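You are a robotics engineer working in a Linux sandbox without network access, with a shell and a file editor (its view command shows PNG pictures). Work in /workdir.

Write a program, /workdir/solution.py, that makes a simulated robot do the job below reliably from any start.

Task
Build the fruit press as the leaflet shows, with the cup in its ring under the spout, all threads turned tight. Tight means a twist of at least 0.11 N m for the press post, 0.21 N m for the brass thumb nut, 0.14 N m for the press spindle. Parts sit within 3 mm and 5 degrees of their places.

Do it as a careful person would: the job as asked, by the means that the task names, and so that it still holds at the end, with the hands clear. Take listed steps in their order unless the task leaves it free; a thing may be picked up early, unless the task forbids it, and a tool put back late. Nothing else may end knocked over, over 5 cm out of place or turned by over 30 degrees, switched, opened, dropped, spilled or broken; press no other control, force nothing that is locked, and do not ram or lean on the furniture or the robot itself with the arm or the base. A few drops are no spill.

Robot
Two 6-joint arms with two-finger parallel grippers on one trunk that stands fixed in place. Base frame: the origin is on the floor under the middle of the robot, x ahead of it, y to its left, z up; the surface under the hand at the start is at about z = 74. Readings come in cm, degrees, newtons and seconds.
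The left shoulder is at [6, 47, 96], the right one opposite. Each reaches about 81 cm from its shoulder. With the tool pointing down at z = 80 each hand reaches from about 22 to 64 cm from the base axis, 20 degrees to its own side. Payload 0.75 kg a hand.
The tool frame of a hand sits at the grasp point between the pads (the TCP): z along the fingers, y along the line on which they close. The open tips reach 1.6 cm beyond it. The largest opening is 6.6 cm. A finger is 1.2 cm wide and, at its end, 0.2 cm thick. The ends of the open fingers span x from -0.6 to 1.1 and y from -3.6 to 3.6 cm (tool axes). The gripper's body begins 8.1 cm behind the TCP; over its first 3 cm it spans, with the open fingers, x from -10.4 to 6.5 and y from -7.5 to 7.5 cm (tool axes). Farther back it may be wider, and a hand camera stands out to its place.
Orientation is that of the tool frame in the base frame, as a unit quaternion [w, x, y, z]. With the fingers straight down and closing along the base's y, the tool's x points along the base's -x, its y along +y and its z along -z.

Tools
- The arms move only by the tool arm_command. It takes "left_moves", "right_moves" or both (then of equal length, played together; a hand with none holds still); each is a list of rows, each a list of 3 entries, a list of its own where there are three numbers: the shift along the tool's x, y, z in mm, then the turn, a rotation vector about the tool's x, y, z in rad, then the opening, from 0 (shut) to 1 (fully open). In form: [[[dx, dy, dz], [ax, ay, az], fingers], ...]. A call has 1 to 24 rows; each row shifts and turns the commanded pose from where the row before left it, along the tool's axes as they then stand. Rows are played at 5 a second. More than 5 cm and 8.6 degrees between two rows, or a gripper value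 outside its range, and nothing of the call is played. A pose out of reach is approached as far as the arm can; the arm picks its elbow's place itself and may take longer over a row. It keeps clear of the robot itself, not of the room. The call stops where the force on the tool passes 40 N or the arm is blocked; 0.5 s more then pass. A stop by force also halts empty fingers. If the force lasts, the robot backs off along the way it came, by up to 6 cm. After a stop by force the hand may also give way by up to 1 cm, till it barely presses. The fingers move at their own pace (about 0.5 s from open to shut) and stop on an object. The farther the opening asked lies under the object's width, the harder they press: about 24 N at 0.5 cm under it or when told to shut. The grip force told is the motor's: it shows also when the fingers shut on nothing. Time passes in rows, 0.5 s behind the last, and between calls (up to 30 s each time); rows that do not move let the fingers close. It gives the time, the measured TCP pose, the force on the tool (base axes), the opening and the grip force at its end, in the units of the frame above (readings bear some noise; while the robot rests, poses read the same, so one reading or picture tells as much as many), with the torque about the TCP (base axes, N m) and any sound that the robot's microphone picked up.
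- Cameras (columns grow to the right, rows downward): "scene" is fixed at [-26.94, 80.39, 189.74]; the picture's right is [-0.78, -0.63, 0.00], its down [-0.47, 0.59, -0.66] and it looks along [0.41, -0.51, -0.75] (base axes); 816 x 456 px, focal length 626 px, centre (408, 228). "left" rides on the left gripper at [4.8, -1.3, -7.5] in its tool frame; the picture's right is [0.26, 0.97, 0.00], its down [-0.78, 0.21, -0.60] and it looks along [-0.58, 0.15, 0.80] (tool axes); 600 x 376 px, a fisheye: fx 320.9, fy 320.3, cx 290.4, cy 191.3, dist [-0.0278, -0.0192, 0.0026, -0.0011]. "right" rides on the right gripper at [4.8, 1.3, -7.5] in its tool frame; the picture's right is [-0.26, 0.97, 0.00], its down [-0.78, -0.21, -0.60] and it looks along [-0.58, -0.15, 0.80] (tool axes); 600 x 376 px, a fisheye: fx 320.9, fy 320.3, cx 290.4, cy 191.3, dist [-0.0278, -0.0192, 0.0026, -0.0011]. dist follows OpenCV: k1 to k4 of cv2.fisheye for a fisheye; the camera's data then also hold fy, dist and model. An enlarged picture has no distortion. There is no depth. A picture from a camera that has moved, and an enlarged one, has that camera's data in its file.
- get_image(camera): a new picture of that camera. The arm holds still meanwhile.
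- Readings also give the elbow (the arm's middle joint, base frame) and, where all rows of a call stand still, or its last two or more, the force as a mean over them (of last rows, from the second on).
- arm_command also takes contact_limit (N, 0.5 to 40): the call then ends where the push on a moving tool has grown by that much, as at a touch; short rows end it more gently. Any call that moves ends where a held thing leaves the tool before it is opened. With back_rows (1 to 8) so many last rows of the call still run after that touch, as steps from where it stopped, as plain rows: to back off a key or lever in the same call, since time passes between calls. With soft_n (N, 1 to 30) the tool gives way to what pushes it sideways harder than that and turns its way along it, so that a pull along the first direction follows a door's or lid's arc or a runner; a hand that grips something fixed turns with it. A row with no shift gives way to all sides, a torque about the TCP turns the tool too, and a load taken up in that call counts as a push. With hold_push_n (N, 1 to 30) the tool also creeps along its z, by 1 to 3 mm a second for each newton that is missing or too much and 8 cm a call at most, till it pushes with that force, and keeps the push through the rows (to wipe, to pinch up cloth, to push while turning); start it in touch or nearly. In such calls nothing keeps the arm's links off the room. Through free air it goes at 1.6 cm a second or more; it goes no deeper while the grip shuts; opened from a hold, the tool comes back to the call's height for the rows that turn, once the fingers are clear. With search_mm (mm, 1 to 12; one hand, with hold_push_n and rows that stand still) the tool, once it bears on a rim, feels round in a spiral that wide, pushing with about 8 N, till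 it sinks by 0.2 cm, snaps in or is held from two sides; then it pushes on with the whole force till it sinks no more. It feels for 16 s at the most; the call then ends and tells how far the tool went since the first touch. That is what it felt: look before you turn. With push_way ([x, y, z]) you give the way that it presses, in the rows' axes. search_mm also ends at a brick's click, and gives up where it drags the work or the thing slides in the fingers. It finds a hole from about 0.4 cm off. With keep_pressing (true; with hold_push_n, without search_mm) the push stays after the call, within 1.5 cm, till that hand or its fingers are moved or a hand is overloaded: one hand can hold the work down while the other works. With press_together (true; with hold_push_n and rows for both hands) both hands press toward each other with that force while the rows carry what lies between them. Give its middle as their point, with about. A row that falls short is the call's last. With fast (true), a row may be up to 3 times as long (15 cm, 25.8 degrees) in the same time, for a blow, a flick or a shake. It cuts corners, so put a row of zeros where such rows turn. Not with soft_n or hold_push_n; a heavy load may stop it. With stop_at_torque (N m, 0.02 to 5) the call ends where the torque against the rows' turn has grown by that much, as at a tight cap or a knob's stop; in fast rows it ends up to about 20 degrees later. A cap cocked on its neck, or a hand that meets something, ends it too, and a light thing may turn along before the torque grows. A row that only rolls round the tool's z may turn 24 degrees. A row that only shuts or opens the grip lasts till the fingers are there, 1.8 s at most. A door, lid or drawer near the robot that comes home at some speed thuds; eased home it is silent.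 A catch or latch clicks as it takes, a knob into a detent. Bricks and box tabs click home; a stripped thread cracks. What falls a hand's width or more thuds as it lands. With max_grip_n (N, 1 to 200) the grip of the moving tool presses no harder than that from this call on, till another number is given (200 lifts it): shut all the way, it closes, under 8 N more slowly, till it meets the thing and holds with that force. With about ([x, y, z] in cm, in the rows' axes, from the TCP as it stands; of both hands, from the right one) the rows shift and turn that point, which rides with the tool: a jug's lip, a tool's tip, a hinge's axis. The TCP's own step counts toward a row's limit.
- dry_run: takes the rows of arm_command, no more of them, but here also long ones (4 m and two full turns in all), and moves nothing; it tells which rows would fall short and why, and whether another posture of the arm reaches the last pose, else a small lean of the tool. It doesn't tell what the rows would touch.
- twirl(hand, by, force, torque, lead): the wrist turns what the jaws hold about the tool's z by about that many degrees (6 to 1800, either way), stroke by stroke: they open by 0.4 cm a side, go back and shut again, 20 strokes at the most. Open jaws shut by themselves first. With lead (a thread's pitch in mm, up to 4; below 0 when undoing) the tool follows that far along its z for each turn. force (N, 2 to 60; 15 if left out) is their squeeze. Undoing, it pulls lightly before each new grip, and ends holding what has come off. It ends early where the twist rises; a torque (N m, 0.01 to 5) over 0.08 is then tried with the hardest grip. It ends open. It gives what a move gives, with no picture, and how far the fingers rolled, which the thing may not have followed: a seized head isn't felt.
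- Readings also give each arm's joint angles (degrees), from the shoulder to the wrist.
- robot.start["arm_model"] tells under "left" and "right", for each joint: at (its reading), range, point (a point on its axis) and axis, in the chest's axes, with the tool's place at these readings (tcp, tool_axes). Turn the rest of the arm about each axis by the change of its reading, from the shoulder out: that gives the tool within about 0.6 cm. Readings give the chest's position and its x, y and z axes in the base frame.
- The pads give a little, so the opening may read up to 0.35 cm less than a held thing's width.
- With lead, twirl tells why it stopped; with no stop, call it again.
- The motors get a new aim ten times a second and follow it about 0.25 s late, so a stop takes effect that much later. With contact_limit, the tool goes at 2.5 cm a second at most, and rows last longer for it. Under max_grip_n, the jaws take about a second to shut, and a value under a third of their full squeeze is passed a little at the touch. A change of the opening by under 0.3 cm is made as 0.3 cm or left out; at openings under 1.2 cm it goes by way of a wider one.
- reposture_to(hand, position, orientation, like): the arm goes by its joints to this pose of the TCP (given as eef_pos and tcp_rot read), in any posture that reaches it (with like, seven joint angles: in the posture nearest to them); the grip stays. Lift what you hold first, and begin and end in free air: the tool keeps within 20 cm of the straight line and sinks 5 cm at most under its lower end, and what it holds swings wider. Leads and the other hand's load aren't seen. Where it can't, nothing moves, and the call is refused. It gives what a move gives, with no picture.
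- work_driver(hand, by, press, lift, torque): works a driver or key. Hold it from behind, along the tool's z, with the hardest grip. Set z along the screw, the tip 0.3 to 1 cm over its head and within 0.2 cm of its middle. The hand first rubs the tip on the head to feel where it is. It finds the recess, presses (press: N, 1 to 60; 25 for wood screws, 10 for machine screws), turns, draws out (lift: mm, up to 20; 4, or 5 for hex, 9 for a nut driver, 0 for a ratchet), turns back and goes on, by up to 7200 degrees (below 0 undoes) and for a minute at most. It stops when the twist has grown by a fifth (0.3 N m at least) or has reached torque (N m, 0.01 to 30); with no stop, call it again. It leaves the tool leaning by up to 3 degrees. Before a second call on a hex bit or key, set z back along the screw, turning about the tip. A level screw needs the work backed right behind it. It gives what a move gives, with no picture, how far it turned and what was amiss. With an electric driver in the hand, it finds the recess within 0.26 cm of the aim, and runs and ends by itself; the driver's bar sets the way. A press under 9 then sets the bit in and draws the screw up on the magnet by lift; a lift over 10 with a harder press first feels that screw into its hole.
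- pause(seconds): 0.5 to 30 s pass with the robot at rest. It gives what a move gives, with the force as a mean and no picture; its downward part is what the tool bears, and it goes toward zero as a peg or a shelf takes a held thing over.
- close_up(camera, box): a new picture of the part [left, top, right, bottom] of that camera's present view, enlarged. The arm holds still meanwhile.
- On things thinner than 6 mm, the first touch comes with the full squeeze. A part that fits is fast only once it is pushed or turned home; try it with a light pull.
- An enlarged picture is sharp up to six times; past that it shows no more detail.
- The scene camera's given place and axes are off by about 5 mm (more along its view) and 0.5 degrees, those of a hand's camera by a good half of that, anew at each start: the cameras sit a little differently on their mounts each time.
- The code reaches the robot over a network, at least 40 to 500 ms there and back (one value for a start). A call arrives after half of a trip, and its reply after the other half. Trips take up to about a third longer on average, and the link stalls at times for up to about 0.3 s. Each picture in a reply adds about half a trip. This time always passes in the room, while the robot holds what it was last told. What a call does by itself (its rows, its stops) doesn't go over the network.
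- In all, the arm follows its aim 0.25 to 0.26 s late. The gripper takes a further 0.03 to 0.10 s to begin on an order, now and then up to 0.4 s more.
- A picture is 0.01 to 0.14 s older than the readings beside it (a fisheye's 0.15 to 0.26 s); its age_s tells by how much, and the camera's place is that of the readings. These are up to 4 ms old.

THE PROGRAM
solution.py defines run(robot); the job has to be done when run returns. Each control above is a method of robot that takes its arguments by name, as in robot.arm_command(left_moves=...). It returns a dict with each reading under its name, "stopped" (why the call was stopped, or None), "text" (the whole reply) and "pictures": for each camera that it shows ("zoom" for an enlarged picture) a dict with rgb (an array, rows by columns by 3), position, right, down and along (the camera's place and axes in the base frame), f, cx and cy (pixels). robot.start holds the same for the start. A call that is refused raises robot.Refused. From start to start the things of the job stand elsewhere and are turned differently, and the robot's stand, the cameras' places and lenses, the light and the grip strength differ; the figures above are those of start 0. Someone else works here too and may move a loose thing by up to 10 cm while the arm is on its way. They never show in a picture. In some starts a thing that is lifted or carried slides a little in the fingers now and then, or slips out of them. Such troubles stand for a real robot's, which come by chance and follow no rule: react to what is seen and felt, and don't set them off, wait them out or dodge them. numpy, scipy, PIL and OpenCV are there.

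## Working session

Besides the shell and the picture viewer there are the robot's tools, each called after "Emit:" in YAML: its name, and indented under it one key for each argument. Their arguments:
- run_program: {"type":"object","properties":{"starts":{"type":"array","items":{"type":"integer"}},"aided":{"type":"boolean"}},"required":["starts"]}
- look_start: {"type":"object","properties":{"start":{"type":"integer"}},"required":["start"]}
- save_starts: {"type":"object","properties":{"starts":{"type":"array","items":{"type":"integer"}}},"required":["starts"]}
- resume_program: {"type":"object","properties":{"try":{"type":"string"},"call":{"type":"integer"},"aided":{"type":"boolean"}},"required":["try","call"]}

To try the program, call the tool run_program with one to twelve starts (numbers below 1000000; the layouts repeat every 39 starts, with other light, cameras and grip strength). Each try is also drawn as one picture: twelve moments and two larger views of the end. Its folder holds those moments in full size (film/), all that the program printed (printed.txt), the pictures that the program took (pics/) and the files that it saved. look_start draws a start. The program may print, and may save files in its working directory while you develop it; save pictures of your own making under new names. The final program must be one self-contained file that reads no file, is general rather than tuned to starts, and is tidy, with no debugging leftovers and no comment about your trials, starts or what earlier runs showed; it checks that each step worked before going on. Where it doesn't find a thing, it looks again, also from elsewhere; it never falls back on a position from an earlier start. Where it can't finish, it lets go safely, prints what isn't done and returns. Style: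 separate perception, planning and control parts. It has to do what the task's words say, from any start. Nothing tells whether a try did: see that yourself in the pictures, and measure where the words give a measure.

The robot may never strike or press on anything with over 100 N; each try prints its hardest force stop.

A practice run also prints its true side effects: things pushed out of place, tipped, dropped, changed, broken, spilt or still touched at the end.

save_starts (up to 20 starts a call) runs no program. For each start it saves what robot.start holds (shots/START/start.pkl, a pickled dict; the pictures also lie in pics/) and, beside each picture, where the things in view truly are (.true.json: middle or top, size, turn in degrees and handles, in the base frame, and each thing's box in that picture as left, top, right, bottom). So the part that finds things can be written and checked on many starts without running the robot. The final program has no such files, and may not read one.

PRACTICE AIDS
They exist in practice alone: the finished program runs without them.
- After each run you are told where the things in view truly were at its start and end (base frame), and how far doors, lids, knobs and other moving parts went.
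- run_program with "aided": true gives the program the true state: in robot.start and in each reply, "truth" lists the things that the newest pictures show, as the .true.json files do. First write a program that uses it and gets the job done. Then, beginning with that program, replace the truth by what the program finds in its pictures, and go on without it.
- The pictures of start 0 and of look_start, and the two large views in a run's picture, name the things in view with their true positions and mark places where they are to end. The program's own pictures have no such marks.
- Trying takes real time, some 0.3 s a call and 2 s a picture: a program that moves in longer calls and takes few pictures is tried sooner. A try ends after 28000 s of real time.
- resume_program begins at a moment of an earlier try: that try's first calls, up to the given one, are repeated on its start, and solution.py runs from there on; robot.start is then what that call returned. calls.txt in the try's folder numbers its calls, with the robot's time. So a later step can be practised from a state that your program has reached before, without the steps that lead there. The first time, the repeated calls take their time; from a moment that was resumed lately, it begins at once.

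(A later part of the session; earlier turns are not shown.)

```bash
cd /workdir; cat src/f_planning.py; cat src/b_robot.py
```

```text
# ======================================================================================================================
# Planning: free paths, viewpoints and grasps
# ======================================================================================================================

TAKING_GAP, SWEEP_GAP, RELEASE_GAP, LIFT = 0.55, 0.5, 0.3, 2.8
HANDOVER_COST, RELAY_COST, AWKWARD = 3.0, 9.0, 7.0


class Stuck(Exception):
    """A step cannot be done the way it was tried."""


class Space:
    """The room that one arm has among some solids, with some openings and perhaps a load (solids in the tool's frame)."""

    OWN = Solids([PLATFORM])

    def __init__(self, chain, solids, opening=FULL_OPENING, load=()):
        self.chain, self.solids, self.body = chain, Solids(solids), body_balls(chain.hand) + [0, 0, 0, 0.2]
        self.groups = [*map(finger_balls, np.atleast_1d(opening)), self.body]
        self.groups += [balls_in(load)] if load else []

    def clearance(self, joints, enough=3.0):
        """How far the arm keeps from everything in each posture; far below zero where it cannot take the posture.

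        The robot goes by its drawing when it keeps a hand off its own platform."""
        result = np.full(len(joints), -9.0)
        able = joint_room(joints) > -3
        if able.any():
            elbow, wrist, tool = self.chain.frames(joints[able])
            links = np.concatenate([moved(frame, np.outer(np.linspace(*ends, 6), UP))
                                    for frame, ends in ((elbow, (-20, 0)), (wrist, (-25, -3)))], 1)
            sets = [(moved(tool, balls[:, :3]), balls[:, 3]) for balls in self.groups] + [(links, 3.5)]
            drawn = moved(DRAWN[self.chain.hand].tool(joints[able]), self.body[:, :3]), self.body[:, 3]
            result[able] = np.min([self.solids.clearance(*balls, enough) for balls in sets] + [self.OWN.clearance(*drawn, enough)], 0)
        return result

    def route(self, start, goal, margin=2.5, upright=None):
        """A joint path that keeps the margin, or near its ends as much of it as the ends have; or None.

        On the way an axis of the tool may have to stay about upright."""
        ends = np.array([start, goal])
        places, rooms = self.chain.tool(ends)[:, :3, 3], self.clearance(ends, margin)

        def leans(path):
            return np.zeros(len(path)) if upright is None else np.arccos((self.chain.tool(path)[:, 2, :3] @ upright).clip(-1, 1))

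        def free(path):
            away = norm(self.chain.tool(path)[:, None, :3, 3] - places, axis=2)
            needed = np.minimum((rooms - 0.15 * np.abs(rooms) - 0.1 + 0.15 * away).min(1), margin - 0.1)
            return (self.clearance(path, margin) >= needed) & (leans(path) < leans(ends).max() + 0.35)

        def leg(first, second):
            return np.linspace(first, second, 2 + int(np.abs((second - first) * [1, 1, 1, 0.4, 0.4, 0.25]).max() / 1.2))

        if free(leg(start, goal)).all():
            return leg(start, goal)
        random = np.random.default_rng(0)
        lifted = [self.chain.joints_for(shift(z=rise) @ tool @ shift(z=-back))
                  for tool in self.chain.tool(ends) for rise, back in ((4, 0), (9, 0), (0, 5), (7, 5), (15, 8))]
        blends = [start + (goal - start) * share for share in (0, 0.3, 0.7, 1)]
        raised = [q + [0, -back, -up, 0, 0, 0] for q in blends for back, up in ((12, -5), (25, -8), (40, -15), (15, 15))]
        loose = start + (goal - start) * random.random((40, 1)) + random.normal([0, -25, 5, 0, 0, 0], 18, (40, 6))
        nodes = np.vstack([lifted, raised, loose])
        if upright is not None:
            tools = self.chain.tool(np.vstack([np.linspace(start, goal, 7)[1:-1], raised, loose[:20]]))
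            nodes = np.vstack([nodes, self.chain.joints_for(np.array([righted(tool, upright) for tool in tools]))])
        nodes = nodes[joint_room(nodes) > 0]
        nodes = np.vstack([ends, nodes[free(nodes)]])
        lengths = norm((nodes[:, None] - nodes) * [1, 1, 0.8, 0.3, 0.4, 0.3], axis=2) + 6
        checked = {}
        while len(checked) < 250:
            order = shortest_way(lengths)
            if not order:
                break
            for pair in zip(order, order[1:]):
                if pair not in checked:
                    checked[pair] = free(leg(*nodes[list(pair)])).all()
                if not checked[pair]:
                    lengths[pair] = lengths[pair[::-1]] = np.inf
                    break
            else:
                return np.vstack([leg(nodes[i], nodes[j]) for i, j in zip(order, order[1:])])
        return None


def righted(tool, axis):
    """A tool pose, turned about its TCP by as little as it takes for an axis of the tool to point up."""
    across = np.cross(axis, tool[2, :3])
    return tool @ from_twist([0, 0, 0, *(across / (norm(across) + 1e-9) * math.atan2(norm(across), axis @ tool[2, :3]))])


def shortest_way(lengths):
    """The nodes on the shortest way from node 0 to node 1."""
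    costs, before = lengths[0].copy(), np.zeros(len(lengths), int)
    for _ in range(5):
        through = costs[:, None] + lengths
        before = np.where(through.min(0) < costs, through.argmin(0), before)
        costs = np.minimum(costs, through.min(0))
    order = [1] if np.isfinite(costs[1]) else []
    while order and order[0] != 0:
        order.insert(0, int(before[order[0]]))
    return order


def viewpoints(space, target, distances, margin=3.0):
    """Postures in which the hand's camera has a point in clear view beyond the fingers, and their distances."""
    swing, tilt, roll, distance = grid(np.arange(-75, 76, 25), np.arange(0, 61, 12), np.arange(-150, 151, 30), distances)
    tools = pointing((0, 0, 0), space.chain.bearing_to(target) + swing, tilt, roll)
    sight = np.array([-0.1, 0.05 * space.chain.side, 1.0])
    tools[:, :3, 3] = target - np.einsum("nij,nj->ni", tools[:, :3, :3], space.chain.mount[:3, 3] + np.outer(distance, sight))
    joints = space.chain.joints_for(tools)
    able = np.flatnonzero(joint_room(joints) > 3)
    able = able[space.clearance(joints[able], margin) >= margin]
    return joints[able], distance[able]


def side_view(space, present, points, hiders, other_eye, across, avoid=()):
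    """A posture from which a hand's camera sees some points well: from another side than another eye does, as nearly
    as may be along a line across, and not from the places to avoid."""
    target, hiders = points.mean(0), Solids(hiders)
    postures = np.vstack([present, viewpoints(space, target, (24, 32), 5.0)[0]])
    cameras = space.chain.camera(postures)
    sights, other = cameras[:, :3, 3] - target, (other_eye - target) / norm(other_eye - target)
    ways = sights / norm(sights, axis=1, keepdims=True)
    merits = 40 * norm(np.cross(ways, other), axis=1).clip(None, 0.85) + 30 * np.abs(ways @ across).clip(None, 0.65)
    merits -= 0.7 * norm(sights, axis=1) + 0.08 * np.abs(postures - present).max(1)
    for place in avoid:
        merits -= 2 * (12 - norm(cameras[:, :3, 3] - place, axis=1)).clip(0)
    ahead = moved(inv(cameras[0]), target)
    in_view = ahead[2] > 15 and abs(ahead[0]) < 0.55 * ahead[2] and -0.95 < ahead[1] / ahead[2] < -0.1
    merits[0] += 8 if in_view and space.clearance(present[None], 4.0)[0] >= 4 else -np.inf
    best = np.argsort(-merits)[:120]
    merits = merits[best] - [50 * hiders.hide(camera[:3, 3], points).mean() for camera in cameras[best]]
    note("side view", merit=merits.max(), stay=best[merits.argmax()] == 0, sight=sights[best[merits.argmax()]], across=abs(ways[best[merits.argmax()]] @ across))
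    return postures[best[merits.argmax()]] if np.isfinite(merits.max()) else None


def way_up(chain, joints, height):
    """A joint path that takes the fingers straight up, swinging them out only as far as the arm's reach asks."""
    tool, path = chain.tool(joints), [joints]
    bearing, tilt = chain.bearing_to(tool[:3, 3]), 0
    for z in np.arange(tool[2, 3] + 1, height + 1):
        for tilt in np.arange(tilt, 90, 1.0):
            swung = turn("z", bearing) @ turn("y", -tilt) @ turn("z", -bearing) @ tool
            posture = chain.joints_for(pose((*tool[:2, 3], z), swung[:3, :3]))
            if posture[2] > 35 and posture[4] < 118:
                path.append(posture)
                break


def parking(hand):
    return DRAWN[hand].joints_for(pointing((30, 41 * SIDES[hand], 118), -14 * SIDES[hand], 10))


def posture_cost(joints):
    """Grows as a joint nears an end of its range or the arm straightens; endless where no room is left to correct."""
    room = joint_room(joints)
    return np.where(room < 3, np.inf, ((13 - room).clip(0) / 6) ** 2 + ((48 - joints[..., 2]).clip(0) / 14) ** 2)


def opening_for(width, gap):
    return min(FULL_OPENING, width + 2 * gap)


def grip_costs(chain, solids, grips, frames, away, gaps):
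    """The cost of each grip on a part in each of some poses: the hand, with some gaps at its pads, comes and goes
    along its fingers, the part along a shift that leads away."""
    tools = frames @ np.array([grip.tool for grip in grips])[:, None]
    widths, costs = (np.array([grip[k] for grip in grips])[:, None] for k in (1, 2))
    postures = [chain.joints_for(tools @ shift(z=-back)) for back in (0, 2, 5)]
    ends = [postures[0], postures[2], chain.joints_for(pose(away) @ tools)]
    costs = costs + np.max([posture_cost(joints) for joints in ends], 0) + 1.2 * (1 + tools[..., 2, 2])
    costs[np.ptp(ends, axis=0).max(-1) > 60] = np.inf
    for width in np.unique(widths):
        space, clear = Space(chain, solids, [opening_for(width, gap) for gap in gaps]), np.full(costs.shape, 0.6)
        for joints in postures:
            chosen = np.isfinite(costs) & (widths == width) & (clear > -0.1)
            clear[chosen] = np.minimum(clear[chosen], space.clearance(joints[chosen], 0.6))
        costs += np.where(clear > -0.1, ((0.6 - clear) / 0.4) ** 2 + 100 * (0.05 - clear).clip(0), np.inf)
    return costs


def other_hand(hand):
    return "left" if hand == "right" else "right"


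def putting_costs(chain, solids, shape, grips, target):
    """The cost of each grip for each seat of a target and each way round that the part fits there."""
    return np.stack([cost + np.max([grip_costs(chain, solids, grips, seat @ turn("z", -turned) @ shape.symmetries,
                                               target.way_out(seat), (0, RELEASE_GAP)) for turned in {0, target.lead_in}], 0)
                     for seat, cost in zip(target.seats, target.costs)], 1)


def meeting(giver, taker, held, shape, costs, solids):
    """Where one hand, holding a part, can give it to the other, whose grips have some costs.

    Gives the cost of that, the giver's joints and the taker's grip, or None."""
    offers = []
    in_the_way = Solids(placed(held.tool, hand_solids(held.width, 2 * RELEASE_GAP))
                        + placed(held.tool @ shift(z=-3), hand_solids(held.width + 2 * RELEASE_GAP)))
    for k in np.argsort(costs)[:min(60, np.isfinite(costs).sum())]:
        grip = shape.grips[k]
        balls, tools = np.vstack([finger_balls(opening_for(grip.width, TAKING_GAP)), body_balls(taker.hand)]), shape.symmetries @ grip.tool
        room = np.min([in_the_way.clearance(moved(tools @ shift(z=-back), balls[:, :3]), balls[:, 3], 1.5) for back in (0, 3)], 0)
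        offers += [Grip(tool, grip.width, costs[k] + 1.5 - free) for tool, free in zip(tools, room) if free > 0.3]
    offers = sorted(offers, key=lambda grip: grip.cost)[:150]
    x, y, z, swing, tilt, roll = grid((29, 37), (-9, 0, 9), (106,), (-45, -20, 0, 20, 45), (5, 20, 35, 50, 65), (-75, -45, -20, 0, 20, 45, 75))
    tools = pointing(np.c_[x, y, z], swing - 60 * giver.side, tilt, roll)
    postures = giver.joints_for(tools)
    ease = posture_cost(postures) + posture_cost(giver.joints_for(tools @ shift(z=-5)))
    postures, frames, ease = postures[ease < 2], tools[ease < 2] @ inv(held.tool), ease[ease < 2]
    if not offers:
        return None
    takes = frames @ np.array([grip.tool for grip in offers])[:, None]
    totals = np.array([grip.cost for grip in offers])[:, None] + ease + 3 * (1 - np.abs(frames[:, 2, 2]))
    totals += np.maximum(posture_cost(taker.joints_for(takes)), posture_cost(taker.joints_for(takes @ shift(z=-5))))
    for offer, place in zip(*np.unravel_index(np.argsort(totals, axis=None)[:min(40, np.isfinite(totals).sum())], totals.shape)):
        giving = Space(giver, solids, held.width, placed(inv(held.tool), shape.solids))
        taking = Space(taker, solids + giver.solids(postures[place], held.width)[:2])
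        if min(giving.clearance(postures[place][None]), taking.clearance(taker.joints_for(takes[offer, place])[None])) > 2:
            return totals[offer, place], postures[place], offers[offer]
    return None


Way = namedtuple("Way", "part frames gap cost")
Pick = namedtuple("Pick", "cost hand part variant grip gap")


def ways_to_take(part):
    """The poses, for each grip and each way round, that a part has once the fingers have shut on it: as it stands,
    tipped by them, or, if it lies on its side, slewed about the place between them."""
    shape, tools = part.shape, np.array([grip.tool for grip in part.shape.grips])[:, None]
    frames = np.tile(part.pose @ shape.symmetries, (len(tools), 1, 1, 1))
    ways = [Way(part, frames, TAKING_GAP, 0)] + [Way(part, frames @ lean, TAKING_GAP, 1) for lean in shape.leans]
    pads = moved(frames @ tools, (PAD_MIDDLE, 0, 1.0))
    for slew in (*both(10), *both(20), *both(28)) if lean_of(part.pose) > 45 else ():
        ways.append(Way(part, pose(pads) @ turn("z", slew) @ pose(-pads) @ frames, TAKING_GAP + abs(slew) / 70, abs(slew) / 7))
    return ways


def plan_pick(world, parts, target, foreseen=()):
    """The hand, the part out of some alike and the grip with which a target is best served: straight, by way of the
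    other hand, or else by setting the part down for a new grip. The hand also keeps off some foreseen solids."""
    shape, target, picks, takes, puts = parts[0].shape, target.within(world.press), [], {}, {}
    ways, chains = [way for part in parts for way in ways_to_take(part)], world.calibration.chains
    for hand, chain in chains.items():
        takes[hand] = np.hstack([way.cost + grip_costs(chain, [*world.obstacles([way.part]), *foreseen], shape.grips,
                                                       way.frames, LIFT * UP, (0, way.gap)) for way in ways])
        puts[hand] = putting_costs(chain, world.obstacles(parts), shape, shape.grips, target).min((1, 2))
        puts[hand][puts[hand] > AWKWARD - 1] = np.inf

    def pick(hand, k, cost):
        way, turned = divmod(takes[hand][k].argmin(), len(shape.symmetries))
        part, frames, gap, _ = ways[way]
        return Pick(cost + takes[hand][k].min(), hand, part, inv(part.pose) @ frames[k, turned], shape.grips[k], gap)

    for hand in SIDES:
        k = (takes[hand].min(1) + puts[hand]).argmin()
        picks += [pick(hand, k, puts[hand][k]), pick(hand, takes[hand].min(1).argmin(), RELAY_COST)]
    for hand in SIDES:
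        ease = takes[hand].min(1)
        for k in np.argsort(ease + np.random.default_rng(0).random(len(ease)))[:8]:
            if ease[k] + HANDOVER_COST + puts[other_hand(hand)].min() < min(pick.cost for pick in picks):
                met = meeting(chains[hand], chains[other_hand(hand)], shape.grips[k], shape, puts[other_hand(hand)], world.obstacles(parts))
                picks += [pick(hand, k, HANDOVER_COST + met[0])] if met else []
    return min(picks, key=lambda pick: pick.cost)


def barred_later(world, part, target):
    """Whether a part will be much harder to take once the steps before its own are done."""
    before = itertools.takewhile(lambda step: step[1] is not target, STEPS)
    built = [solid for shape, earlier in before for solid in placed(world.press @ earlier.home, shape.solids)]
    return plan_pick(world, [part], target, built).cost > plan_pick(world, [part], target).cost + 2


def free_rests(world, part, near):
    """Spot by spot, from near a place on, the poses in which a part can rest on the bench or the board's front corners."""
    shape, solids, balls = part.shape, Solids(world.obstacles([part])), balls_in(part.shape.solids)
    ways = (turn("z", np.arange(0, 360, 15))[:, None] @ shape.stance @ shape.symmetries[::len(shape.symmetries) // 2]).reshape(-1, 4, 4)
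    spots = world.press @ np.concatenate([standing(-12, both(8.5), BOARD_TOP), standing(*grid(range(-18, 28, 4), range(-56, 57, 4), 0))])
    for spot in spots[np.argsort(norm(spots[:, :3, 3] - near, axis=1))]:
        frames = spot @ ways
        corners = moved(inv(world.press) @ frames, shape.corners)
        borne = corners[..., 0].min(1) > -20.5 if spot[2, 3] < TABLE + 0.5 else np.ptp(corners[..., :2], axis=1).max(1) < 6.5
        frames = frames[borne & (solids.clearance(moved(shift(z=1.3) @ frames, balls[:, :3]), balls[:, 3], 1.2) > 1.0)]
        if len(frames):
            yield frames


def plan_rest(world, chain, part, grip, target):
    """The pose at which a hand should set its load down: close by, or where a target is then served best; or None."""
    rests = []
    for frames in free_rests(world, part, chain.stand[:3, 3] * [0, 0 if target else 0.5, 0] + [32, 0, TABLE]):
        costs = grip_costs(chain, world.obstacles([part]), [grip], frames, LIFT * UP, (RELEASE_GAP,))[0]
        if costs.min() < AWKWARD:
            resting = Part(part.name, part.shape)
            resting.pose = frames[costs.argmin()]
            rests.append((costs.min() + (plan_pick(world, [resting], target).cost if target else 0), resting.pose))
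        if len(rests) == 6 or (rests and rests[-1][0] < 3):
            break
    return min(rests, key=lambda rest: rest[0], default=(0, None))[1]


class Sweep(namedtuple("Sweep", "merit hand hold tilt bearings")):
    """How a hand turns a round part: its tilt, and the bearings that it passes in one stroke, clockwise."""

    def tools(self, frames, bearings):
        return frames @ pinching((0, 0, self.hold.height), bearings, self.tilt, self.hold.depth)


def nimble(joints):
    """Whether postures are far enough from the ends of the joints' ranges and from a straight elbow or wrist."""
    return (joint_room(joints) > 4) & (joints[..., 2] > 36) & (joints[..., 4] > 18)


def longest_run(able, joints):
    """The indices of the longest stretch of a round of postures that an arm can pass in one go."""
    runs = [[]]
    for k in np.tile(np.arange(len(able)), 2):
        if not able[k] or np.abs(joints[k] - joints[k - 1]).max() > 15:
            runs.append([])
        runs[-1] += [k] * int(able[k])
    return max(runs, key=len)


def plan_sweep(chain, solids, frames, hold):
    """The best way for an arm to turn a part that sinks from the first pose to the last."""
    space, bearings, sweeps = Space(chain, solids, opening_for(hold.width, SWEEP_GAP)), np.arange(180, -180, -5.0), []
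    for tilt in range(-70, 71, 5):
        sweep = Sweep(0, chain.hand, hold, tilt, bearings)
        postures = [chain.joints_for(sweep.tools(frame, bearings)) for frame in frames]
        able = nimble(np.array(postures)).all(0)
        for joints in postures:
            able[able] = space.clearance(joints[able], 0.3) >= 0.3
        run = longest_run(able, postures[0])
        if len(run) > 4:
            span = 5 * (len(run) - 1)
            sweeps.append(sweep._replace(merit=min(span, 200) - abs(tilt), bearings=bearings[run[0]] - np.arange(0, span + 1, 5)))
    return max(sweeps, default=None)


class Crank(namedtuple("Crank", "merit hand bearing tilt swing first span")):
    """How shut fingers push the spindle's bar round: their bearing and tilt, the share of their way round by which
    that bearing swings along, the azimuth at which a stroke begins and its span.

    The angles of a stroke count clockwise from its beginning; the bar runs some degrees ahead of the fingers."""

    RADIUS, DIP, AHEAD, HOP = 3.3, 1.2, 28, shift(z=3.5)

    @property
    def finger(self):
        """The point of the tool that is level with the bar."""
        return PAD_MIDDLE, 0, FINGER_TIP - self.DIP / math.cos(math.radians(self.tilt))

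    def tools(self, foot, angles):
        """The tool's poses at some angles of a stroke, for a spindle whose foot is at a given place."""
        azimuths = self.first - np.asarray(angles)
        places = moved(standing(*foot, azimuths), (self.RADIUS, 0, BAR_HEIGHT))
        return pinching(places, self.bearing + self.swing * (azimuths - self.bearing - 180), self.tilt, FINGER_TIP - self.finger[2])

    def angle_of(self, tool, foot):
        x, y, _ = moved(tool, self.finger) - foot
        return wrapped(self.first - math.degrees(math.atan2(y, x)) - self.span / 2) + self.span / 2

    def way_at(self, angle):
        """The direction in which fingers at an angle have to push the bar."""
        return turn("z", self.first - angle - self.AHEAD - 90)[:3, 0]

    def entry(self, chain, spindle):
        """An early angle at which the fingers can come down beside the bar of a spindle with this pose, and their room."""
        angles, space = np.arange(0, 180, 5), Space(chain, placed(spindle, SPINDLE.solids[2:]), 0)
        tools = self.tools(spindle[:3, 3], angles)
        room = np.min([space.clearance(chain.joints_for(shift(z=rise) @ tools), 0.4) for rise in (0, 1, 2)], 0)
        best = (room - angles / 200).argmax()
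        return angles[best], room[best]


def plan_crank(chain, solids, top, home):
    """The best way for an arm to crank the spindle, whose foot sinks from one place to another.

    A stroke has to leave the bar so that the next one can begin behind its other end."""
    bearing, cranks = chain.bearing_to(top), []
    high, low = Space(chain, solids + placed(pose(top), SPINDLE.solids[:2]), 0), Space(chain, solids, 0)
    for tilt, swing, early, span in itertools.product(range(0, 61, 5), (0, 0.12), (75, 90, 105, 115), (215, 235)):
        crank = Crank(-tilt - 20 * swing - early / 10 - span / 5, chain.hand, bearing, tilt, swing, bearing + 180 + early, span)
        angles = np.arange(0, span + 1, 5)
        postures = chain.joints_for(np.array([crank.tools(top, angles), crank.tools(home, angles), Crank.HOP @ crank.tools(top, angles)]))
        if nimble(postures).all() and min(high.clearance(postures[0]).min(), low.clearance(postures[1]).min()) > 0.2:
            start, room = crank.entry(chain, standing(*top, crank.first - span - crank.AHEAD + 5))
            cranks += [crank._replace(merit=crank.merit + 100 * room)] if start == 0 else []
    return max(cranks, default=None)

# ======================================================================================================================
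# The robot's build
# ======================================================================================================================

SIDES = {"left": 1, "right": -1}
UPPER_ARM, ELBOW_BEND, FOREARM, HAND_LENGTH = 30.594, 11.31, 30.0, 19.97
JOINT_RANGE = np.array([[-170, -98, 24, -169, 6, -169], [170, 70, 172, 169, 123, 169]], float)
FULL_OPENING, FINGER_TIP, PAD_MIDDLE = 6.6, 1.6, 0.3


class Chain:
    """The build of one arm. Its joints, its camera and its stand may be off their drawing by a little."""

    def __init__(self, hand, mount):
        self.hand, self.side, self.stated_mount = hand, SIDES[hand], mount
        self.adjust(np.zeros(18))

    def adjust(self, errors):
        self.offsets, self.mount = errors[:6], self.stated_mount @ from_twist(errors[6:12])
        self.stand = shift(6.0, 47.0 * self.side, 96.0) @ from_twist(errors[12:])
        return self

    def frames(self, joints):
        """The poses of elbow, wrist and tool for joint readings, which may be stacked."""
        side, q = self.side, np.moveaxis(joints + self.offsets, -1, 0)
        elbow = self.stand @ turn("z", -side * q[0]) @ turn("y", q[1] + ELBOW_BEND) @ shift(z=UPPER_ARM)
        wrist = elbow @ turn("y", q[2] - ELBOW_BEND) @ shift(z=FOREARM)
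        return elbow, wrist, wrist @ turn("z", -side * q[3]) @ turn("y", q[4]) @ standing(0, 0, HAND_LENGTH, -side * q[5])

    def tool(self, joints):
        return self.frames(joints)[2]

    def camera(self, joints):
        return self.tool(joints) @ self.mount

    def joints_for(self, tool):
        """Joint readings for tool poses, elbow up and wrist bent down; NaN where the arm is too short."""
        side, tool = self.side, inv(self.stand) @ tool
        x, y, z = np.moveaxis(tool[..., :3, 3] - HAND_LENGTH * tool[..., :3, 2], -1, 0)
        cosine = (x * x + y * y + z * z - UPPER_ARM ** 2 - FOREARM ** 2) / (2 * UPPER_ARM * FOREARM)
        bend = np.arccos(np.where(np.abs(cosine) <= 1, cosine, np.nan))
        rise = np.arctan2(np.hypot(x, y), z) - np.arctan2(FOREARM * np.sin(bend), UPPER_ARM + FOREARM * np.cos(bend))
        swing = np.arctan2(y, x)
        rest = turn("y", -np.degrees(rise + bend)) @ turn("z", -np.degrees(swing)) @ tool
        joints = [-side * swing, rise, bend, -side * np.arctan2(rest[..., 1, 2], rest[..., 0, 2]),
                  np.arccos(rest[..., 2, 2].clip(-1, 1)), -side * np.arctan2(rest[..., 2, 1], -rest[..., 2, 0])]
        return np.degrees(np.stack(joints, -1)) + [0, -ELBOW_BEND, ELBOW_BEND, 0, 0, 0] - self.offsets

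    def jacobian(self, joints):
        """The tool's twist, in its own axes, for a degree of each joint."""
        return to_twist(inv(self.tool(joints)) @ self.tool(joints + 0.01 * np.eye(6))).T / 0.01

    def bearing_to(self, place):
        return math.degrees(math.atan2(*(place[:2] - self.stand[:2, 3])[::-1]))

    def solids(self, joints, opening):
        elbow, wrist, tool = self.frames(joints)
        return [tube(5.0, (-UPPER_ARM, 3), frame=elbow), tube(3.6, (-FOREARM, 3), frame=wrist),
                *placed(tool, hand_solids(opening))]


DRAWN = {hand: Chain(hand, np.eye(4)) for hand in SIDES}


def joint_room(joints):
    """How many degrees the joint that is nearest to an end of its range has left."""
    return np.nan_to_num(np.minimum(joints - JOINT_RANGE[0], JOINT_RANGE[1] - joints), nan=-99).min(-1)


def pointing(place, bearing=0.0, tilt=0.0, roll=0.0):
    """A tool pose: fingers down, swung out by tilt toward the bearing, then rolled about themselves."""
    return pose(place) @ turn("z", bearing) @ turn("y", 180 - np.asarray(tilt)) @ turn("z", roll)


def pinching(place, bearing, tilt, depth):
    """A tool pose like pointing, with the place between the pads at some depth from their tips."""
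    return pointing(place, bearing, tilt) @ shift(-PAD_MIDDLE, 0, np.subtract(depth, FINGER_TIP))


def finger_section(z):
    """A finger's range across (x) and outward from half the opening (y) at a place along it."""
    along = [-7.5, -5.6, -4.4, FINGER_TIP]
    return [np.interp(z, along, ends) for ends in
            ([-1.9, -2.5, -2.6, -0.25], [1.9, 2.6, 2.6, 0.85], [0.6, 0.6, 0.5, 0.0], [2.5, 2.5, 2.45, 0.2])]


def finger_corners(opening, sign, stations):
    sections = [(z, finger_section(z)) for z in stations]
    return np.array([(x, sign * (opening / 2 + y), z) for z, ends in sections for x in ends[:2] for y in ends[2:]])


def finger_balls(opening):
    """Balls (x, y, z, radius) that fill both fingers."""
    balls = []
    for z in (1.5, 1.1, 0.5, -0.2, -1.1, -2.2, -3.4, -4.7, -6.3):
        left, right, inner, outer = finger_section(z)
        radius = (outer - inner) / 2 + 0.02
        balls += [(x, sign * (opening + inner + outer) / 2, z, radius)
                  for x in np.linspace(left + 0.8 * radius, right - 0.8 * radius, 3) for sign in (1, -1)]
    return np.array(balls)


def body_balls(hand):
    """Balls that fill the gripper's rail, its camera, the bracket opposite and the wrist."""
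    rail = [(x, y, -8.8, 1.55) for x in (-0.8, 0.8) for y in np.linspace(-6.4, 6.4, 8)]
    camera = [(5.4, -1.3 * SIDES[hand], -8.4, 1.3), (3.2, -1.3 * SIDES[hand], -8.8, 0.8)]
    bracket = [(-8.4, -0.9, -11.6, 2.3), (-8.4, 0.9, -11.6, 2.3), (-5.0, 0, -12.3, 1.6), (-2.8, 0, -9.8, 1.5)]
    return np.array(rail + camera + bracket + [(-0.8, 0, -11.8, 3.0), (0, 0, -15, 3.7), (0, 0, -19.5, 3.6)])


def hand_solids(opening, wider=0.0):
    """Solids round a hand, in its tool's frame, whose fingers may open wider."""
    solids = [tube(3.8, (-HAND_LENGTH - 2, -9)), block((-10.4, -2), (-2.3, 2.3), (-13.7, -9.3)),
              block((-2.0, 2.0), (-7.6, 7.6), (-10, -7.3)), block((2, 6.5), (-2.4, 2.4), (-9.5, -7.2))]
    for near, far in itertools.pairwise((FINGER_TIP, 0.8, -0.2, -1.5, -3, -7.3)):
        left, right, _, outer = finger_section(max(far, -4.4))
        solids += [block((left, right), (sign * opening / 2, sign * ((opening + wider) / 2 + outer)), (far, near))
                   for sign in (1, -1)]
    return solids
```

```bash
cd /workdir; cat src/g_control.py; sed -n 1,215p src/d_vision.py
```

```text
# ======================================================================================================================
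# Control
# ======================================================================================================================

# The torque (N cm) that bends each joint by a degree: under a light load, and in a hard push.
JOINT_STIFFNESS = np.array([140, 140, 140, 17.5, 17.5, 17.5])
PUSH_STIFFNESS = np.array([120, 400, 400, 110, 200, 17.5])


def tool_reading(reply, hand):
    w, *axis = reply[hand + "_tcp_rot"]
    return from_twist([*reply[hand + "_eef_pos"], *(np.array(axis) / norm(axis) * 2 * math.atan2(norm(axis), w))])


def joint_reading(reply, hand):
    """The joint readings, sharpened with the finer reading of the tool's pose."""
    joints = np.delete(reply[hand + "_joint angles"], 2).astype(float)
    weights = np.array([1 / 0.01] * 3 + [1 / 0.002] * 3)
    rates = DRAWN[hand].jacobian(joints) * weights[:, None]
    error = to_twist(inv(DRAWN[hand].tool(joints)) @ tool_reading(reply, hand)) * weights
    return joints + np.linalg.solve(rates.T @ rates + np.eye(6) / 0.1 ** 2, rates.T @ error)


def usual_trail(hand, joints, load=0.0):
    """By how much the joints trail their commands when falling (first row) and rising, through friction, the arm's
    weight and that of a load (N)."""
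    tools = DRAWN[hand].tool(joints + np.degrees(0.001) * np.eye(7, 6, -1))
    own, outer = ((heights[1:] - heights[0]) / 0.001 for heights in ((tools @ shift(z=z))[:, 2, 3] for z in (-10, 1)))
    friction = [0.16, 0.05, 0.31, 0.18, 0.18, 0.2] + np.abs(own) * [0, 0.015, 0.005, 0.009, 0, 0]
    return own * [0, 0.0224, 0.0141, 0.052, 0.03, 0] + load * outer / JOINT_STIFFNESS + np.outer([-1, 1], friction)


def resampled(path, stations, marks):
    return np.stack([np.interp(marks, stations, angles) for angles in path.T], 1)


class Slipped(Stuck):
    """A load has left the fingers, last seen at some pose."""

    def __init__(self, part, frame):
        super().__init__(f"the {part.name} has left the fingers")
        self.part, self.frame = part, frame


class Arm:
    """Moves one arm along joint paths.

    Friction makes each joint trail its command, so the command leads it by what it has trailed in that direction."""

    JUMP = np.array([0.13, 0.2, 0.25, 0.45, 0.33, 0.4])
    ROW_GRAIN = np.array([0.01] * 3 + [0.0001] * 3)

    def __init__(self, robot, chain, arms):
        self.robot, self.chain, self.hand, self.arms = robot, chain, chain.hand, arms
        self.extra_trail, self.rising = np.zeros((2, 6)), np.zeros(6, int)
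        self.opening = self.sent_opening = FULL_OPENING
        self.load = self.in_tool = self.load_width = self.stopped = None
        self.in_step, self.bias = False, np.eye(4)
        self.read(robot.start)
        self.sent = tool_reading(robot.start, self.hand)

    def read(self, reply):
        self.joints, self.width = joint_reading(reply, self.hand), reply[self.hand + "_gripper_width"]
        self.force, self.torque = (np.array(reply[self.hand + key]) for key in ("_wrist_force", "_ft_torque"))

    def _take(self, reply):
        """Takes in the readings of both arms, since one that rests still creeps and may lose its load."""
        self.stopped = reply.get("stopped")
        for arm in self.arms.values():
            arm.read(reply)
        for arm in self.arms.values():
            if arm.load and arm.width < arm.load_width - 0.6:
                slipped, arm.load = Slipped(arm.load, arm.load_pose), None
                raise slipped

    @property
    def tool(self):
        return self.chain.tool(self.joints)

    @property
    def eye(self):
        return self.chain.camera(self.joints)[:3, 3]

    @property
    def solids(self):
        return self.chain.solids(self.joints, self.width)

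    @property
    def load_pose(self):
        return self.tool @ self.in_tool

    @property
    def grip(self):
        return Grip(inv(self.in_tool), self.load_width, 0)

    @property
    def load_solids(self):
        return placed(self.load_pose, self.load.shape.solids) if self.load else []

    def _trail(self, joints):
        return usual_trail(self.hand, joints, self.load.shape.weight if self.load else 0) + self.extra_trail

    def get_in_step(self):
        """Rows are steps from the robot's commanded pose, which is only known after it was given in full."""
        command = self.joints + self._trail(self.joints).mean(0)
        tool = DRAWN[self.hand].tool(command)
        try:
            reply = self.robot.reposture_to(hand=self.hand, position=tool[:3, 3].tolist(), orientation=quaternion_of(tool),
                                            like=np.insert(command, 2, 0).tolist())
        except self.robot.Refused:
            return
        self.sent, self.in_step = tool, True
        self._take(reply)

    def _play(self, commands, **options):
        """Sends commanded joint angles as rows, after one that waits for the fingers if their opening is new."""
        sent, rows = self.sent, []
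        for tool in [sent] * (self.opening != self.sent_opening) + list(DRAWN[self.hand].tool(commands)):
            far, turned = gap_between(sent, tool)
            for pieces in range(1 + int(max(far / 4.9, turned / 8.5)), 0, -1):
                step = np.round(to_twist(inv(sent) @ tool) / pieces / self.ROW_GRAIN) * self.ROW_GRAIN
                sent = sent @ from_twist(step)
                rows.append(([(10 * step[:3]).tolist(), step[3:].tolist(), min(1.0, self.opening / FULL_OPENING)], sent))
        for first in range(0, len(rows), 24):
            moves, ends = zip(*rows[first:first + 24])
            reply = self.robot.arm_command(**{self.hand + "_moves": list(moves)}, **options)
            self.sent, self.sent_opening = ends[-1], self.opening
            fell_short = "out of reach" in reply["text"]
            if reply.get("stopped") or fell_short:
                self.sent, self.in_step = tool_reading(reply, self.hand), False
            self._take(reply)
            if self.stopped:
                return
            if fell_short:
                note("fell short")
                self.get_in_step()
                return

    @property
    def _command(self):
        command = DRAWN[self.hand].joints_for(self.sent)
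        return self.joints if np.isnan(command).any() else self.joints + wrapped(command - self.joints)

    def _commands(self, postures):
        """The commands that bring the joints to each posture in turn."""
        commands, reached = [self._command], self.joints.copy()
        for goal in postures:
            going = np.abs(goal - reached) > 0.15 * self.JUMP
            self.rising[going], reached[going] = (goal > reached)[going], goal[going]
            commands.append(np.where(going, reached + self._trail(reached)[self.rising, range(6)], commands[-1]))
        return np.array(commands[1:])

    def _learn(self, before):
        """Takes note of how far the joints trail after a move through free air."""
        surprise = self._command - self.joints - self._trail(self.joints)[self.rising, range(6)]
        slid = (2 * self.rising - 1) * (self.joints - before) > 0.8 * self.JUMP
        self.extra_trail[self.rising, range(6)] += 0.1 * surprise.clip(-1, 1) * slid

    def follow(self, path, pace=1.0, free=True, **options):
        """Runs along a joint path, starting and ending gently. Tells whether it got to the end."""
        pieces = 1 + int(np.abs(np.diff(path, axis=0)).max() / 6)
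        path = resampled(path, np.arange(len(path)), np.linspace(0, len(path) - 1, (len(path) - 1) * pieces + 1))
        far, turned = gap_between(*(self.chain.tool(part) for part in (path[:-1], path[1:])))
        run = np.r_[0, np.cumsum(np.max([far / 3.2, turned / 6.2, np.abs(np.diff(path, axis=0)).max(1) / 9], 0))] / pace
        legs = max(1, math.ceil(run[-1] / 19))
        ramp = np.ones(1)
        while ramp.sum() < run[-1] / legs:
            ramp = np.minimum(1, 0.3 * np.minimum(np.arange(len(ramp) + 1), np.arange(len(ramp), -1, -1)) + 0.3)
        for leg in range(legs):
            marks = (leg + np.cumsum(ramp) / ramp.sum()) * run[-1] / legs
            before = self.joints
            self._play(self._commands(resampled(path, run, marks)), **options)
            if self.stopped:
                return False
            if free and self.in_step:
                self._learn(before)
        return True

    def _postures(self, tools):
        postures = self.chain.joints_for(tools)
        if not joint_room(postures).min() > -4 or np.abs(np.diff([self.joints, *postures], axis=0)).max() > 90:
            raise Stuck(f"the way is out of the {self.hand} arm's reach")
        return postures

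    def trace(self, tools, pace=0.4, free=True, **options):
        """Takes the tool through a series of poses."""
        return self.follow(np.vstack([self.joints, self._postures(tools)]), pace, free, **options)

    def line(self, goal, pace=0.4, free=True, **options):
        far, turned = gap_between(self.tool, goal)
        return self.trace(between(self.tool, goal, np.linspace(0, 1, 2 + int(far + turned / 3))[1:]), pace, free, **options)

    def venture(self, tools, pace, free=True):
        """Takes the tool through a series of poses, as far as the joints allow."""
        path = np.vstack([self.joints, self.chain.joints_for(tools)])
        able = (joint_room(path) > min(0, joint_room(self.joints) - 0.5)) & (np.abs(path - self.joints).max(1) < 120)
        able = np.minimum.accumulate(able)
        if able.sum() > 1:
            self.follow(path[able], pace, free)

    def withdraw(self, distance, pace):
        """Draws the hand back along its fingers."""
        self.venture(self.tool @ shift(z=-np.linspace(0, distance, 11)[1:]), pace)

    def approach(self, goal, back, points, within, tries=6, loose=(0, 0, 0), sunk=np.inf):
        """Slides the tool to a goal from a shift back, till points that ride with it land within some distance of
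        their places, not counting a loose direction, or have sunk so far against it. Tells how far off they are.

        A sticking joint cannot creep, so each correction takes a new run-up."""
        loose, aim = np.array(loose, float), goal
        for attempt in range(tries):
            shares = [1, 1, 0.65, 0.3, 0] if attempt else [1, 0.65, 0.3, 0]
            self._play(self._commands(self._postures(pose(np.outer(shares, back)) @ aim)))
            short = loose @ (self.tool - goal)[:3, 3]
            landed = pose(-short * loose) @ self.tool
            misses = moved(landed, points) - moved(goal, points)
            off = norm(misses - np.outer(misses @ loose, loose), axis=1).max()
            note("approach", attempt, off=off, miss=(moved(self.tool, points) - moved(goal, points)).mean(0), force=self.force)
            if off < within or -short > sunk or self.stopped or attempt == tries - 1:
                break
            aim = aim @ from_twist(0.55 * to_twist(inv(landed) @ goal))
        self.bias = inv(goal) @ aim
        return off

    def relax(self):
        """Takes the push off whatever the tool leans on, leaving the joints where they are."""
        self._play((self.joints + self._trail(self.joints).mean(0))[None])

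    def push(self, point, force, posture):
        """From a posture, leans on something with a point of the tool, with about some force, by bending the soft joints."""
        places = moved(self.chain.tool(posture + np.degrees(0.001) * np.eye(7, 6, -1)), point)
        torques, trail = (places[1:] - places[0]) @ force / 0.001, self._trail(posture)
        command = posture + trail.mean(0) + np.ptp(trail, axis=0) / 2 * np.tanh(torques / JOINT_STIFFNESS / 0.3)
        self._play(np.linspace(self._command, command + torques / PUSH_STIFFNESS, 5)[1:])

    def open_to(self, opening, **options):
        self.opening, self.sent_opening = opening, None
        self._play(np.zeros((0, 6)), **options)


# ======================================================================================================================
# Perception: from pictures to poses
# ======================================================================================================================

Fit = namedtuple("Fit", "pose information support seen")


class Picture:
    """A pinhole picture, the pose of its camera, and what is known to stand in the way."""

    def __init__(self, data):
        self.rgb = data["rgb"]
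        self.stated = pose(data["position"], squared_up(np.stack([data["right"], data["down"], data["along"]], 1)))
        self.camera = self.stated
        self.focal, self.centre = data["f"], np.array([data["cx"], data["cy"]]) - 0.5
        self.size = np.array(self.rgb.shape[1::-1])
        self.covered = np.zeros(self.rgb.shape[:2], np.uint8)
        self.hiders = []
        self.light = cv2.GaussianBlur((self.rgb / np.float32(128)) ** np.float32(2.2), (0, 0), 0.8)

    def pixels(self, points):
        """Where points that are given in the camera's frame lie in the picture."""
        return points[..., :2] / points[..., 2:].clip(0.3) * self.focal + self.centre

    def cover(self, corners, margin):
        """Marks the hull of some points, given in the camera's frame, as hiding what lies behind it."""
        hull = cv2.convexHull(self.pixels(corners).clip(-2e4, 2e4).astype(np.int32))
        cv2.fillConvexPoly(self.covered, hull, 1)
        cv2.polylines(self.covered, [hull], True, 1, 2 * max(1, round(margin)))

    def shows(self, frame, points, solids=()):
        """Which points of a part with this pose and these solids can be seen."""
        local = moved(inv(self.camera) @ frame, points)
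        pixels = self.pixels(local)
        shown = (local[:, 2] > 1) & (pixels > 4).all(1) & (pixels < self.size - 5).all(1)
        shown[shown] = self.covered[pixels[shown, 1].astype(int), pixels[shown, 0].astype(int)] == 0
        obstacles = placed(frame, solids) + self.hiders
        if obstacles and shown.any():
            shown[shown] = ~Solids(obstacles).hide(self.camera[:3, 3], moved(frame, points[shown]))
        return shown

    def colours(self):
        """How well each pixel passes for each colour that the parts have, from 0 to 255."""
        rgb = cv2.GaussianBlur(self.rgb, (0, 0), 1.0).astype(np.float32) + 4
        ratios = np.log(rgb[..., :2] / rgb[..., 1:])
        grey = (np.abs(ratios).max(2) < 0.2) & (rgb[..., 1] > 70) & (self.covered == 0)
        bench = np.median(rgb[grey], 0) if grey.sum() > 500 else np.full(3, 130.0)
        red, green, blue = np.moveaxis(np.log(rgb / bench), 2, 0)

        def above(value, low, high):
            return ((value - low) / (high - low)).clip(0, 1).astype(np.float32)

        warm, reddish = above(red - blue, 0.2, 0.4), above(red - 3 * green + 2 * blue, -0.2, 0.1)
        bright = above(np.maximum(red, green), -0.65, -0.4)
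        shares = {"red": warm * reddish, "wood": warm * (1 - reddish), "plain": 1 - warm, "light": bright,
                  "metal": (1 - warm) * above(cv2.dilate(green, np.ones((3, 3))), -0.45, -0.05),
                  "dark": (1 - warm) * (1 - bright), "paper": above(red - blue, 0.04, 0.1) * above(blue, -0.6, -0.4)}
        return {name: (255 * share).astype(np.uint8) for name, share in shares.items()}

    def profiles(self, pixels, normals, signs, steps):
        """Along the normal of each pixel: how steeply the light changes, and the contrast where that peaks."""
        profile = 0
        for aside in (-1.5, 0, 1.5):
            at = (pixels + aside * normals[:, ::-1] * [1, -1])[:, None] + normals[:, None] * steps[:, None]
            profile = profile + cv2.remap(self.light, at.astype(np.float32), None, cv2.INTER_LINEAR,
                                          borderMode=cv2.BORDER_REPLICATE) / 3
        slope = np.gradient(profile, steps[1] - steps[0], axis=1)
        strength = np.where(signs[:, None] * slope[..., 0] < 0, 0, norm(slope, axis=2))
        peak = np.zeros(strength.shape, bool)
        peak[:, 1:-1] = (strength[:, 1:-1] >= strength[:, 2:]) & (strength[:, 1:-1] >= strength[:, :-2])
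        return strength, peak * strength / np.sqrt(profile.mean(2) + 0.02) * 64

    def edges_across(self, pixels, normals, signs, reach):
        """For each pixel the offset along its normal to the likeliest edge within reach, and that edge's contrast."""
        steps = np.arange(-reach - 0.5, reach + 0.51, 0.5)
        strength, contrast = self.profiles(pixels, normals, signs, steps)
        best = (np.sqrt(contrast) * np.exp(-0.8 * (steps / reach) ** 2)).argmax(1).clip(1, len(steps) - 2)
        before, at, after = (strength[np.arange(len(pixels)), best + k] for k in (-1, 0, 1))
        offsets = steps[best] + (0.25 * (before - after) / np.minimum(before - 2 * at + after, -1e-6)).clip(-0.5, 0.5)
        return offsets, contrast[np.arange(len(pixels)), best]


def sureness(contrast):
    return ((contrast - 2) / 6).clip(0, 1)


def projected(pictures, shape, frame):
    """The visible edges of a posed shape: for each picture their pixels, normals and signs, and for all of them
    how they move along their normals with a twist of the shape."""
    outlines, rates = [], [np.zeros((0, 6))]
    for picture in pictures:
        view = inv(picture.camera) @ frame
        points, ways, signs = shape.outline(inv(view)[:3, 3])
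        shown = picture.shows(frame, points, shape.solids)
        if shown.any():
            points, local = points[shown], moved(view, points[shown])
            pixels = picture.pixels(local)
            along = picture.pixels(local + 0.01 * ways[shown] @ view[:3, :3].T) - pixels
            normals = along[:, ::-1] * [1, -1] / (norm(along, axis=1, keepdims=True) + 1e-12)
            pull = np.c_[normals, -(normals * local[:, :2]).sum(1) / local[:, 2]] * picture.focal / local[:, 2:] @ view[:3, :3]
            outlines.append((picture, pixels, normals, signs[shown]))
            rates.append(np.c_[pull, np.cross(points, pull)])
    return outlines, np.vstack(rates)


def likely_twists(pictures, shape, guess, doubt, count):
    """Draws twists of a guessed pose from their covariance and breeds those that put most edges on the pictures'."""
    outlines, rates = projected(pictures, shape, guess)
    if len(rates) < 8:
        return [np.zeros(6)]
    scatter = math.sqrt(np.einsum("ni,ij,nj->n", rates, doubt, rates).mean())
    reach, random = int(min(150, 4 * scatter + 6)), np.random.default_rng(0)
    merit = np.vstack([np.sqrt(sureness(picture.profiles(*outline, np.arange(-reach, reach + 1.0))[1]))
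                       for picture, *outline in outlines]).astype(np.float32)
    chosen = random.permutation(len(rates))[:220]
    rates, merit = rates[chosen], merit[chosen]
    prior, metric = inv(doubt), rates.T @ rates / len(rates)
    twists = np.vstack([np.zeros(6), 1.3 * random.multivariate_normal(np.zeros(6), doubt, 3000)])
    for blur in np.geomspace(max(2.0, scatter / 3.5), 1.5, 4):
        soft = np.max([np.roll(merit, k, 1) * (1 - (k / (1.8 * blur)) ** 2) for k in range(-int(1.8 * blur), int(1.8 * blur) + 1)], 0)
        soft -= 0.7 * soft.mean(1, keepdims=True)
        columns = (twists @ rates.T + reach + 0.5).astype(int).clip(0, 2 * reach)
        scores = soft[np.arange(len(rates)), columns].mean(1) - np.einsum("ni,ij,nj->n", twists, prior, twists) / 250
        best = twists[np.argsort(-scores)[:60]]
        steps = random.multivariate_normal(np.zeros(6), inv(4 * prior + 10 * metric / blur ** 2), (24, len(best)))
        twists = np.vstack([best, *(best + steps)])
    distinct = [best[0]]
    for twist in best:
        if len(distinct) < count and all((twist - other) @ metric @ (twist - other) > 6 for other in distinct):
            distinct.append(twist)
    return distinct


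def refine(pictures, shape, guess, prior, frame):
    """Moves a shape from a pose that is nearly right till its edges lie on the pictures'."""
    for reach in (6, 4.5, 3.5, 2.5, 2):
        outlines, rates = projected(pictures, shape, frame)
        if not outlines:
            return Fit(frame, np.zeros((6, 6)), 0.0, 0)
        offsets, contrast = np.hstack([picture.edges_across(*outline, reach) for picture, *outline in outlines])
        twist, known = np.zeros(6), to_twist(inv(guess) @ frame)
        for width in (0.7, 0.45, 0.3):
            trust = sureness(contrast) / (1 + ((offsets - rates @ twist) / (width * reach)) ** 2) ** 2 / (0.45 * reach) ** 2
            information = rates.T @ (rates * trust[:, None])
            twist = np.linalg.solve(information + prior, rates.T @ (trust * offsets) - prior @ known)
        frame = frame @ from_twist(twist)
    agreeing = np.sqrt(sureness(contrast)) * np.exp(-0.5 * ((offsets - rates @ twist) / 0.8) ** 2)
    return Fit(frame, information, agreeing.mean(), len(offsets))


def fit_shape(pictures, shape, guess, doubt):
    """The pose in which a shape agrees best with some pictures, given a guess and the covariance of its twist."""
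    prior = inv(doubt)

    def merit(fit):
        twist = to_twist(inv(guess) @ fit.pose)
        return fit.support - twist @ prior @ twist / 250

    fits = []
    for twist in likely_twists(pictures, shape, guess, doubt, 3):
        if not fits or max(fit.support for fit in fits) < 0.8:
            fits.append(refine(pictures, shape, guess, prior, guess @ from_twist(twist)))
    return max(fits, key=merit)


def colour_support(picture, shape, frame, unseen=0.0):
    """The share of a posed shape's visible spots that have their colour, for the colour that does worst."""
    points, shares = np.array([point for _, point in shape.spots]), {}
    pixels = picture.pixels(moved(inv(picture.camera) @ frame, points)).round().astype(int)
    for (colour, _), (x, y), shown in zip(shape.spots, pixels, picture.shows(frame, points)):
        if shown:
            shares.setdefault(colour, []).append(picture.colours[colour][y, x] / 255)
    return min(map(np.mean, shares.values()), default=unseen)


def likely_places(picture, shape, area, yaws=None, level=TABLE, cell=0.3, count=4):
    """Poses at which an upright shape may stand in the area (middle, half sizes), judged by key edges and colours.

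    The picture is laid flat at each height that matters, so that moving the shape only shifts its pattern."""
    keys = shape.keys[np.linspace(0, len(shape.keys) - 1, min(len(shape.keys), 110)).astype(int)]
    spots = np.array([point for _, point in shape.spots])
    border = int(norm(np.vstack([keys[:, :2], spots[:, :2]]), axis=1).max() / cell) + 2
    middle, half = np.asarray(area[0][:2]), (np.ones(2) * area[1] / cell).astype(int)
    x, y = np.meshgrid(*(middle[i] + cell * np.arange(-half[i] - border, half[i] + border + 1) for i in (0, 1)))
    soft = cv2.GaussianBlur(picture.rgb, (0, 0), max(0.5, 0.45 * cell * picture.focal / norm(picture.camera[:3, 3] - [*middle, level])))
    layers = {}

    def layer(z):
        if z not in layers:
            at = picture.pixels(moved(inv(picture.camera), np.stack([x, y, 0 * x + level + z], -1))).astype(np.float32)
            hidden = cv2.dilate(cv2.remap(picture.covered, at, None, cv2.INTER_NEAREST, borderValue=1), np.ones((3, 3)))
            flat = cv2.remap(soft, at, None, cv2.INTER_LINEAR).astype(np.float32)
            slopes = cv2.Sobel(flat, -1, 1, 0) / 8, cv2.Sobel(flat, -1, 0, 1) / 8
            across = [np.abs(slopes[1] * math.cos(a) - slopes[0] * math.sin(a)).max(2) for a in np.arange(8) * np.pi / 8]
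            maps = {k: cv2.GaussianBlur((across[k] - across[k - 4]) / (across[k] + across[k - 4] + 4), (0, 0), 0.6)
                    for k in range(8)}
            maps.update({name: cv2.remap(picture.colours[name], at, None, cv2.INTER_LINEAR) / np.float32(255) - 0.7
                         for name in {name for name, _ in shape.spots}})
            layers[z] = {name: np.where(hidden, np.float32(0), values) for name, values in maps.items()}
        return layers[z]

    yaws = (np.arange(0, shape.period, 4.0) if shape.period else [0.0]) if yaws is None else yaws
    scores = np.zeros((len(yaws), 2 * half[1] + 1, 2 * half[0] + 1), np.float32)
    for score, yaw in zip(scores, yaws):
        ways = np.round((np.degrees(np.arctan2(keys[:, 4], keys[:, 3])) + yaw) / 22.5).astype(int) % 8
        for points, names in ((keys[:, :3], ways), (spots, [name for name, _ in shape.spots])):
            total = np.zeros_like(score)
            for (u, v), z, name in zip(np.round(moved(turn("z", yaw), points)[:, :2] / cell).astype(int) + border,
                                       np.round(points[:, 2] * 2) / 2, names):
                total += layer(z)[name][v:v + score.shape[0], u:u + score.shape[1]]
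            score += total / len(points)
    best, turned, places = scores.max(0), scores.argmax(0), []
    for _ in range(count):
        v, u = np.unravel_index(best.argmax(), best.shape)
```

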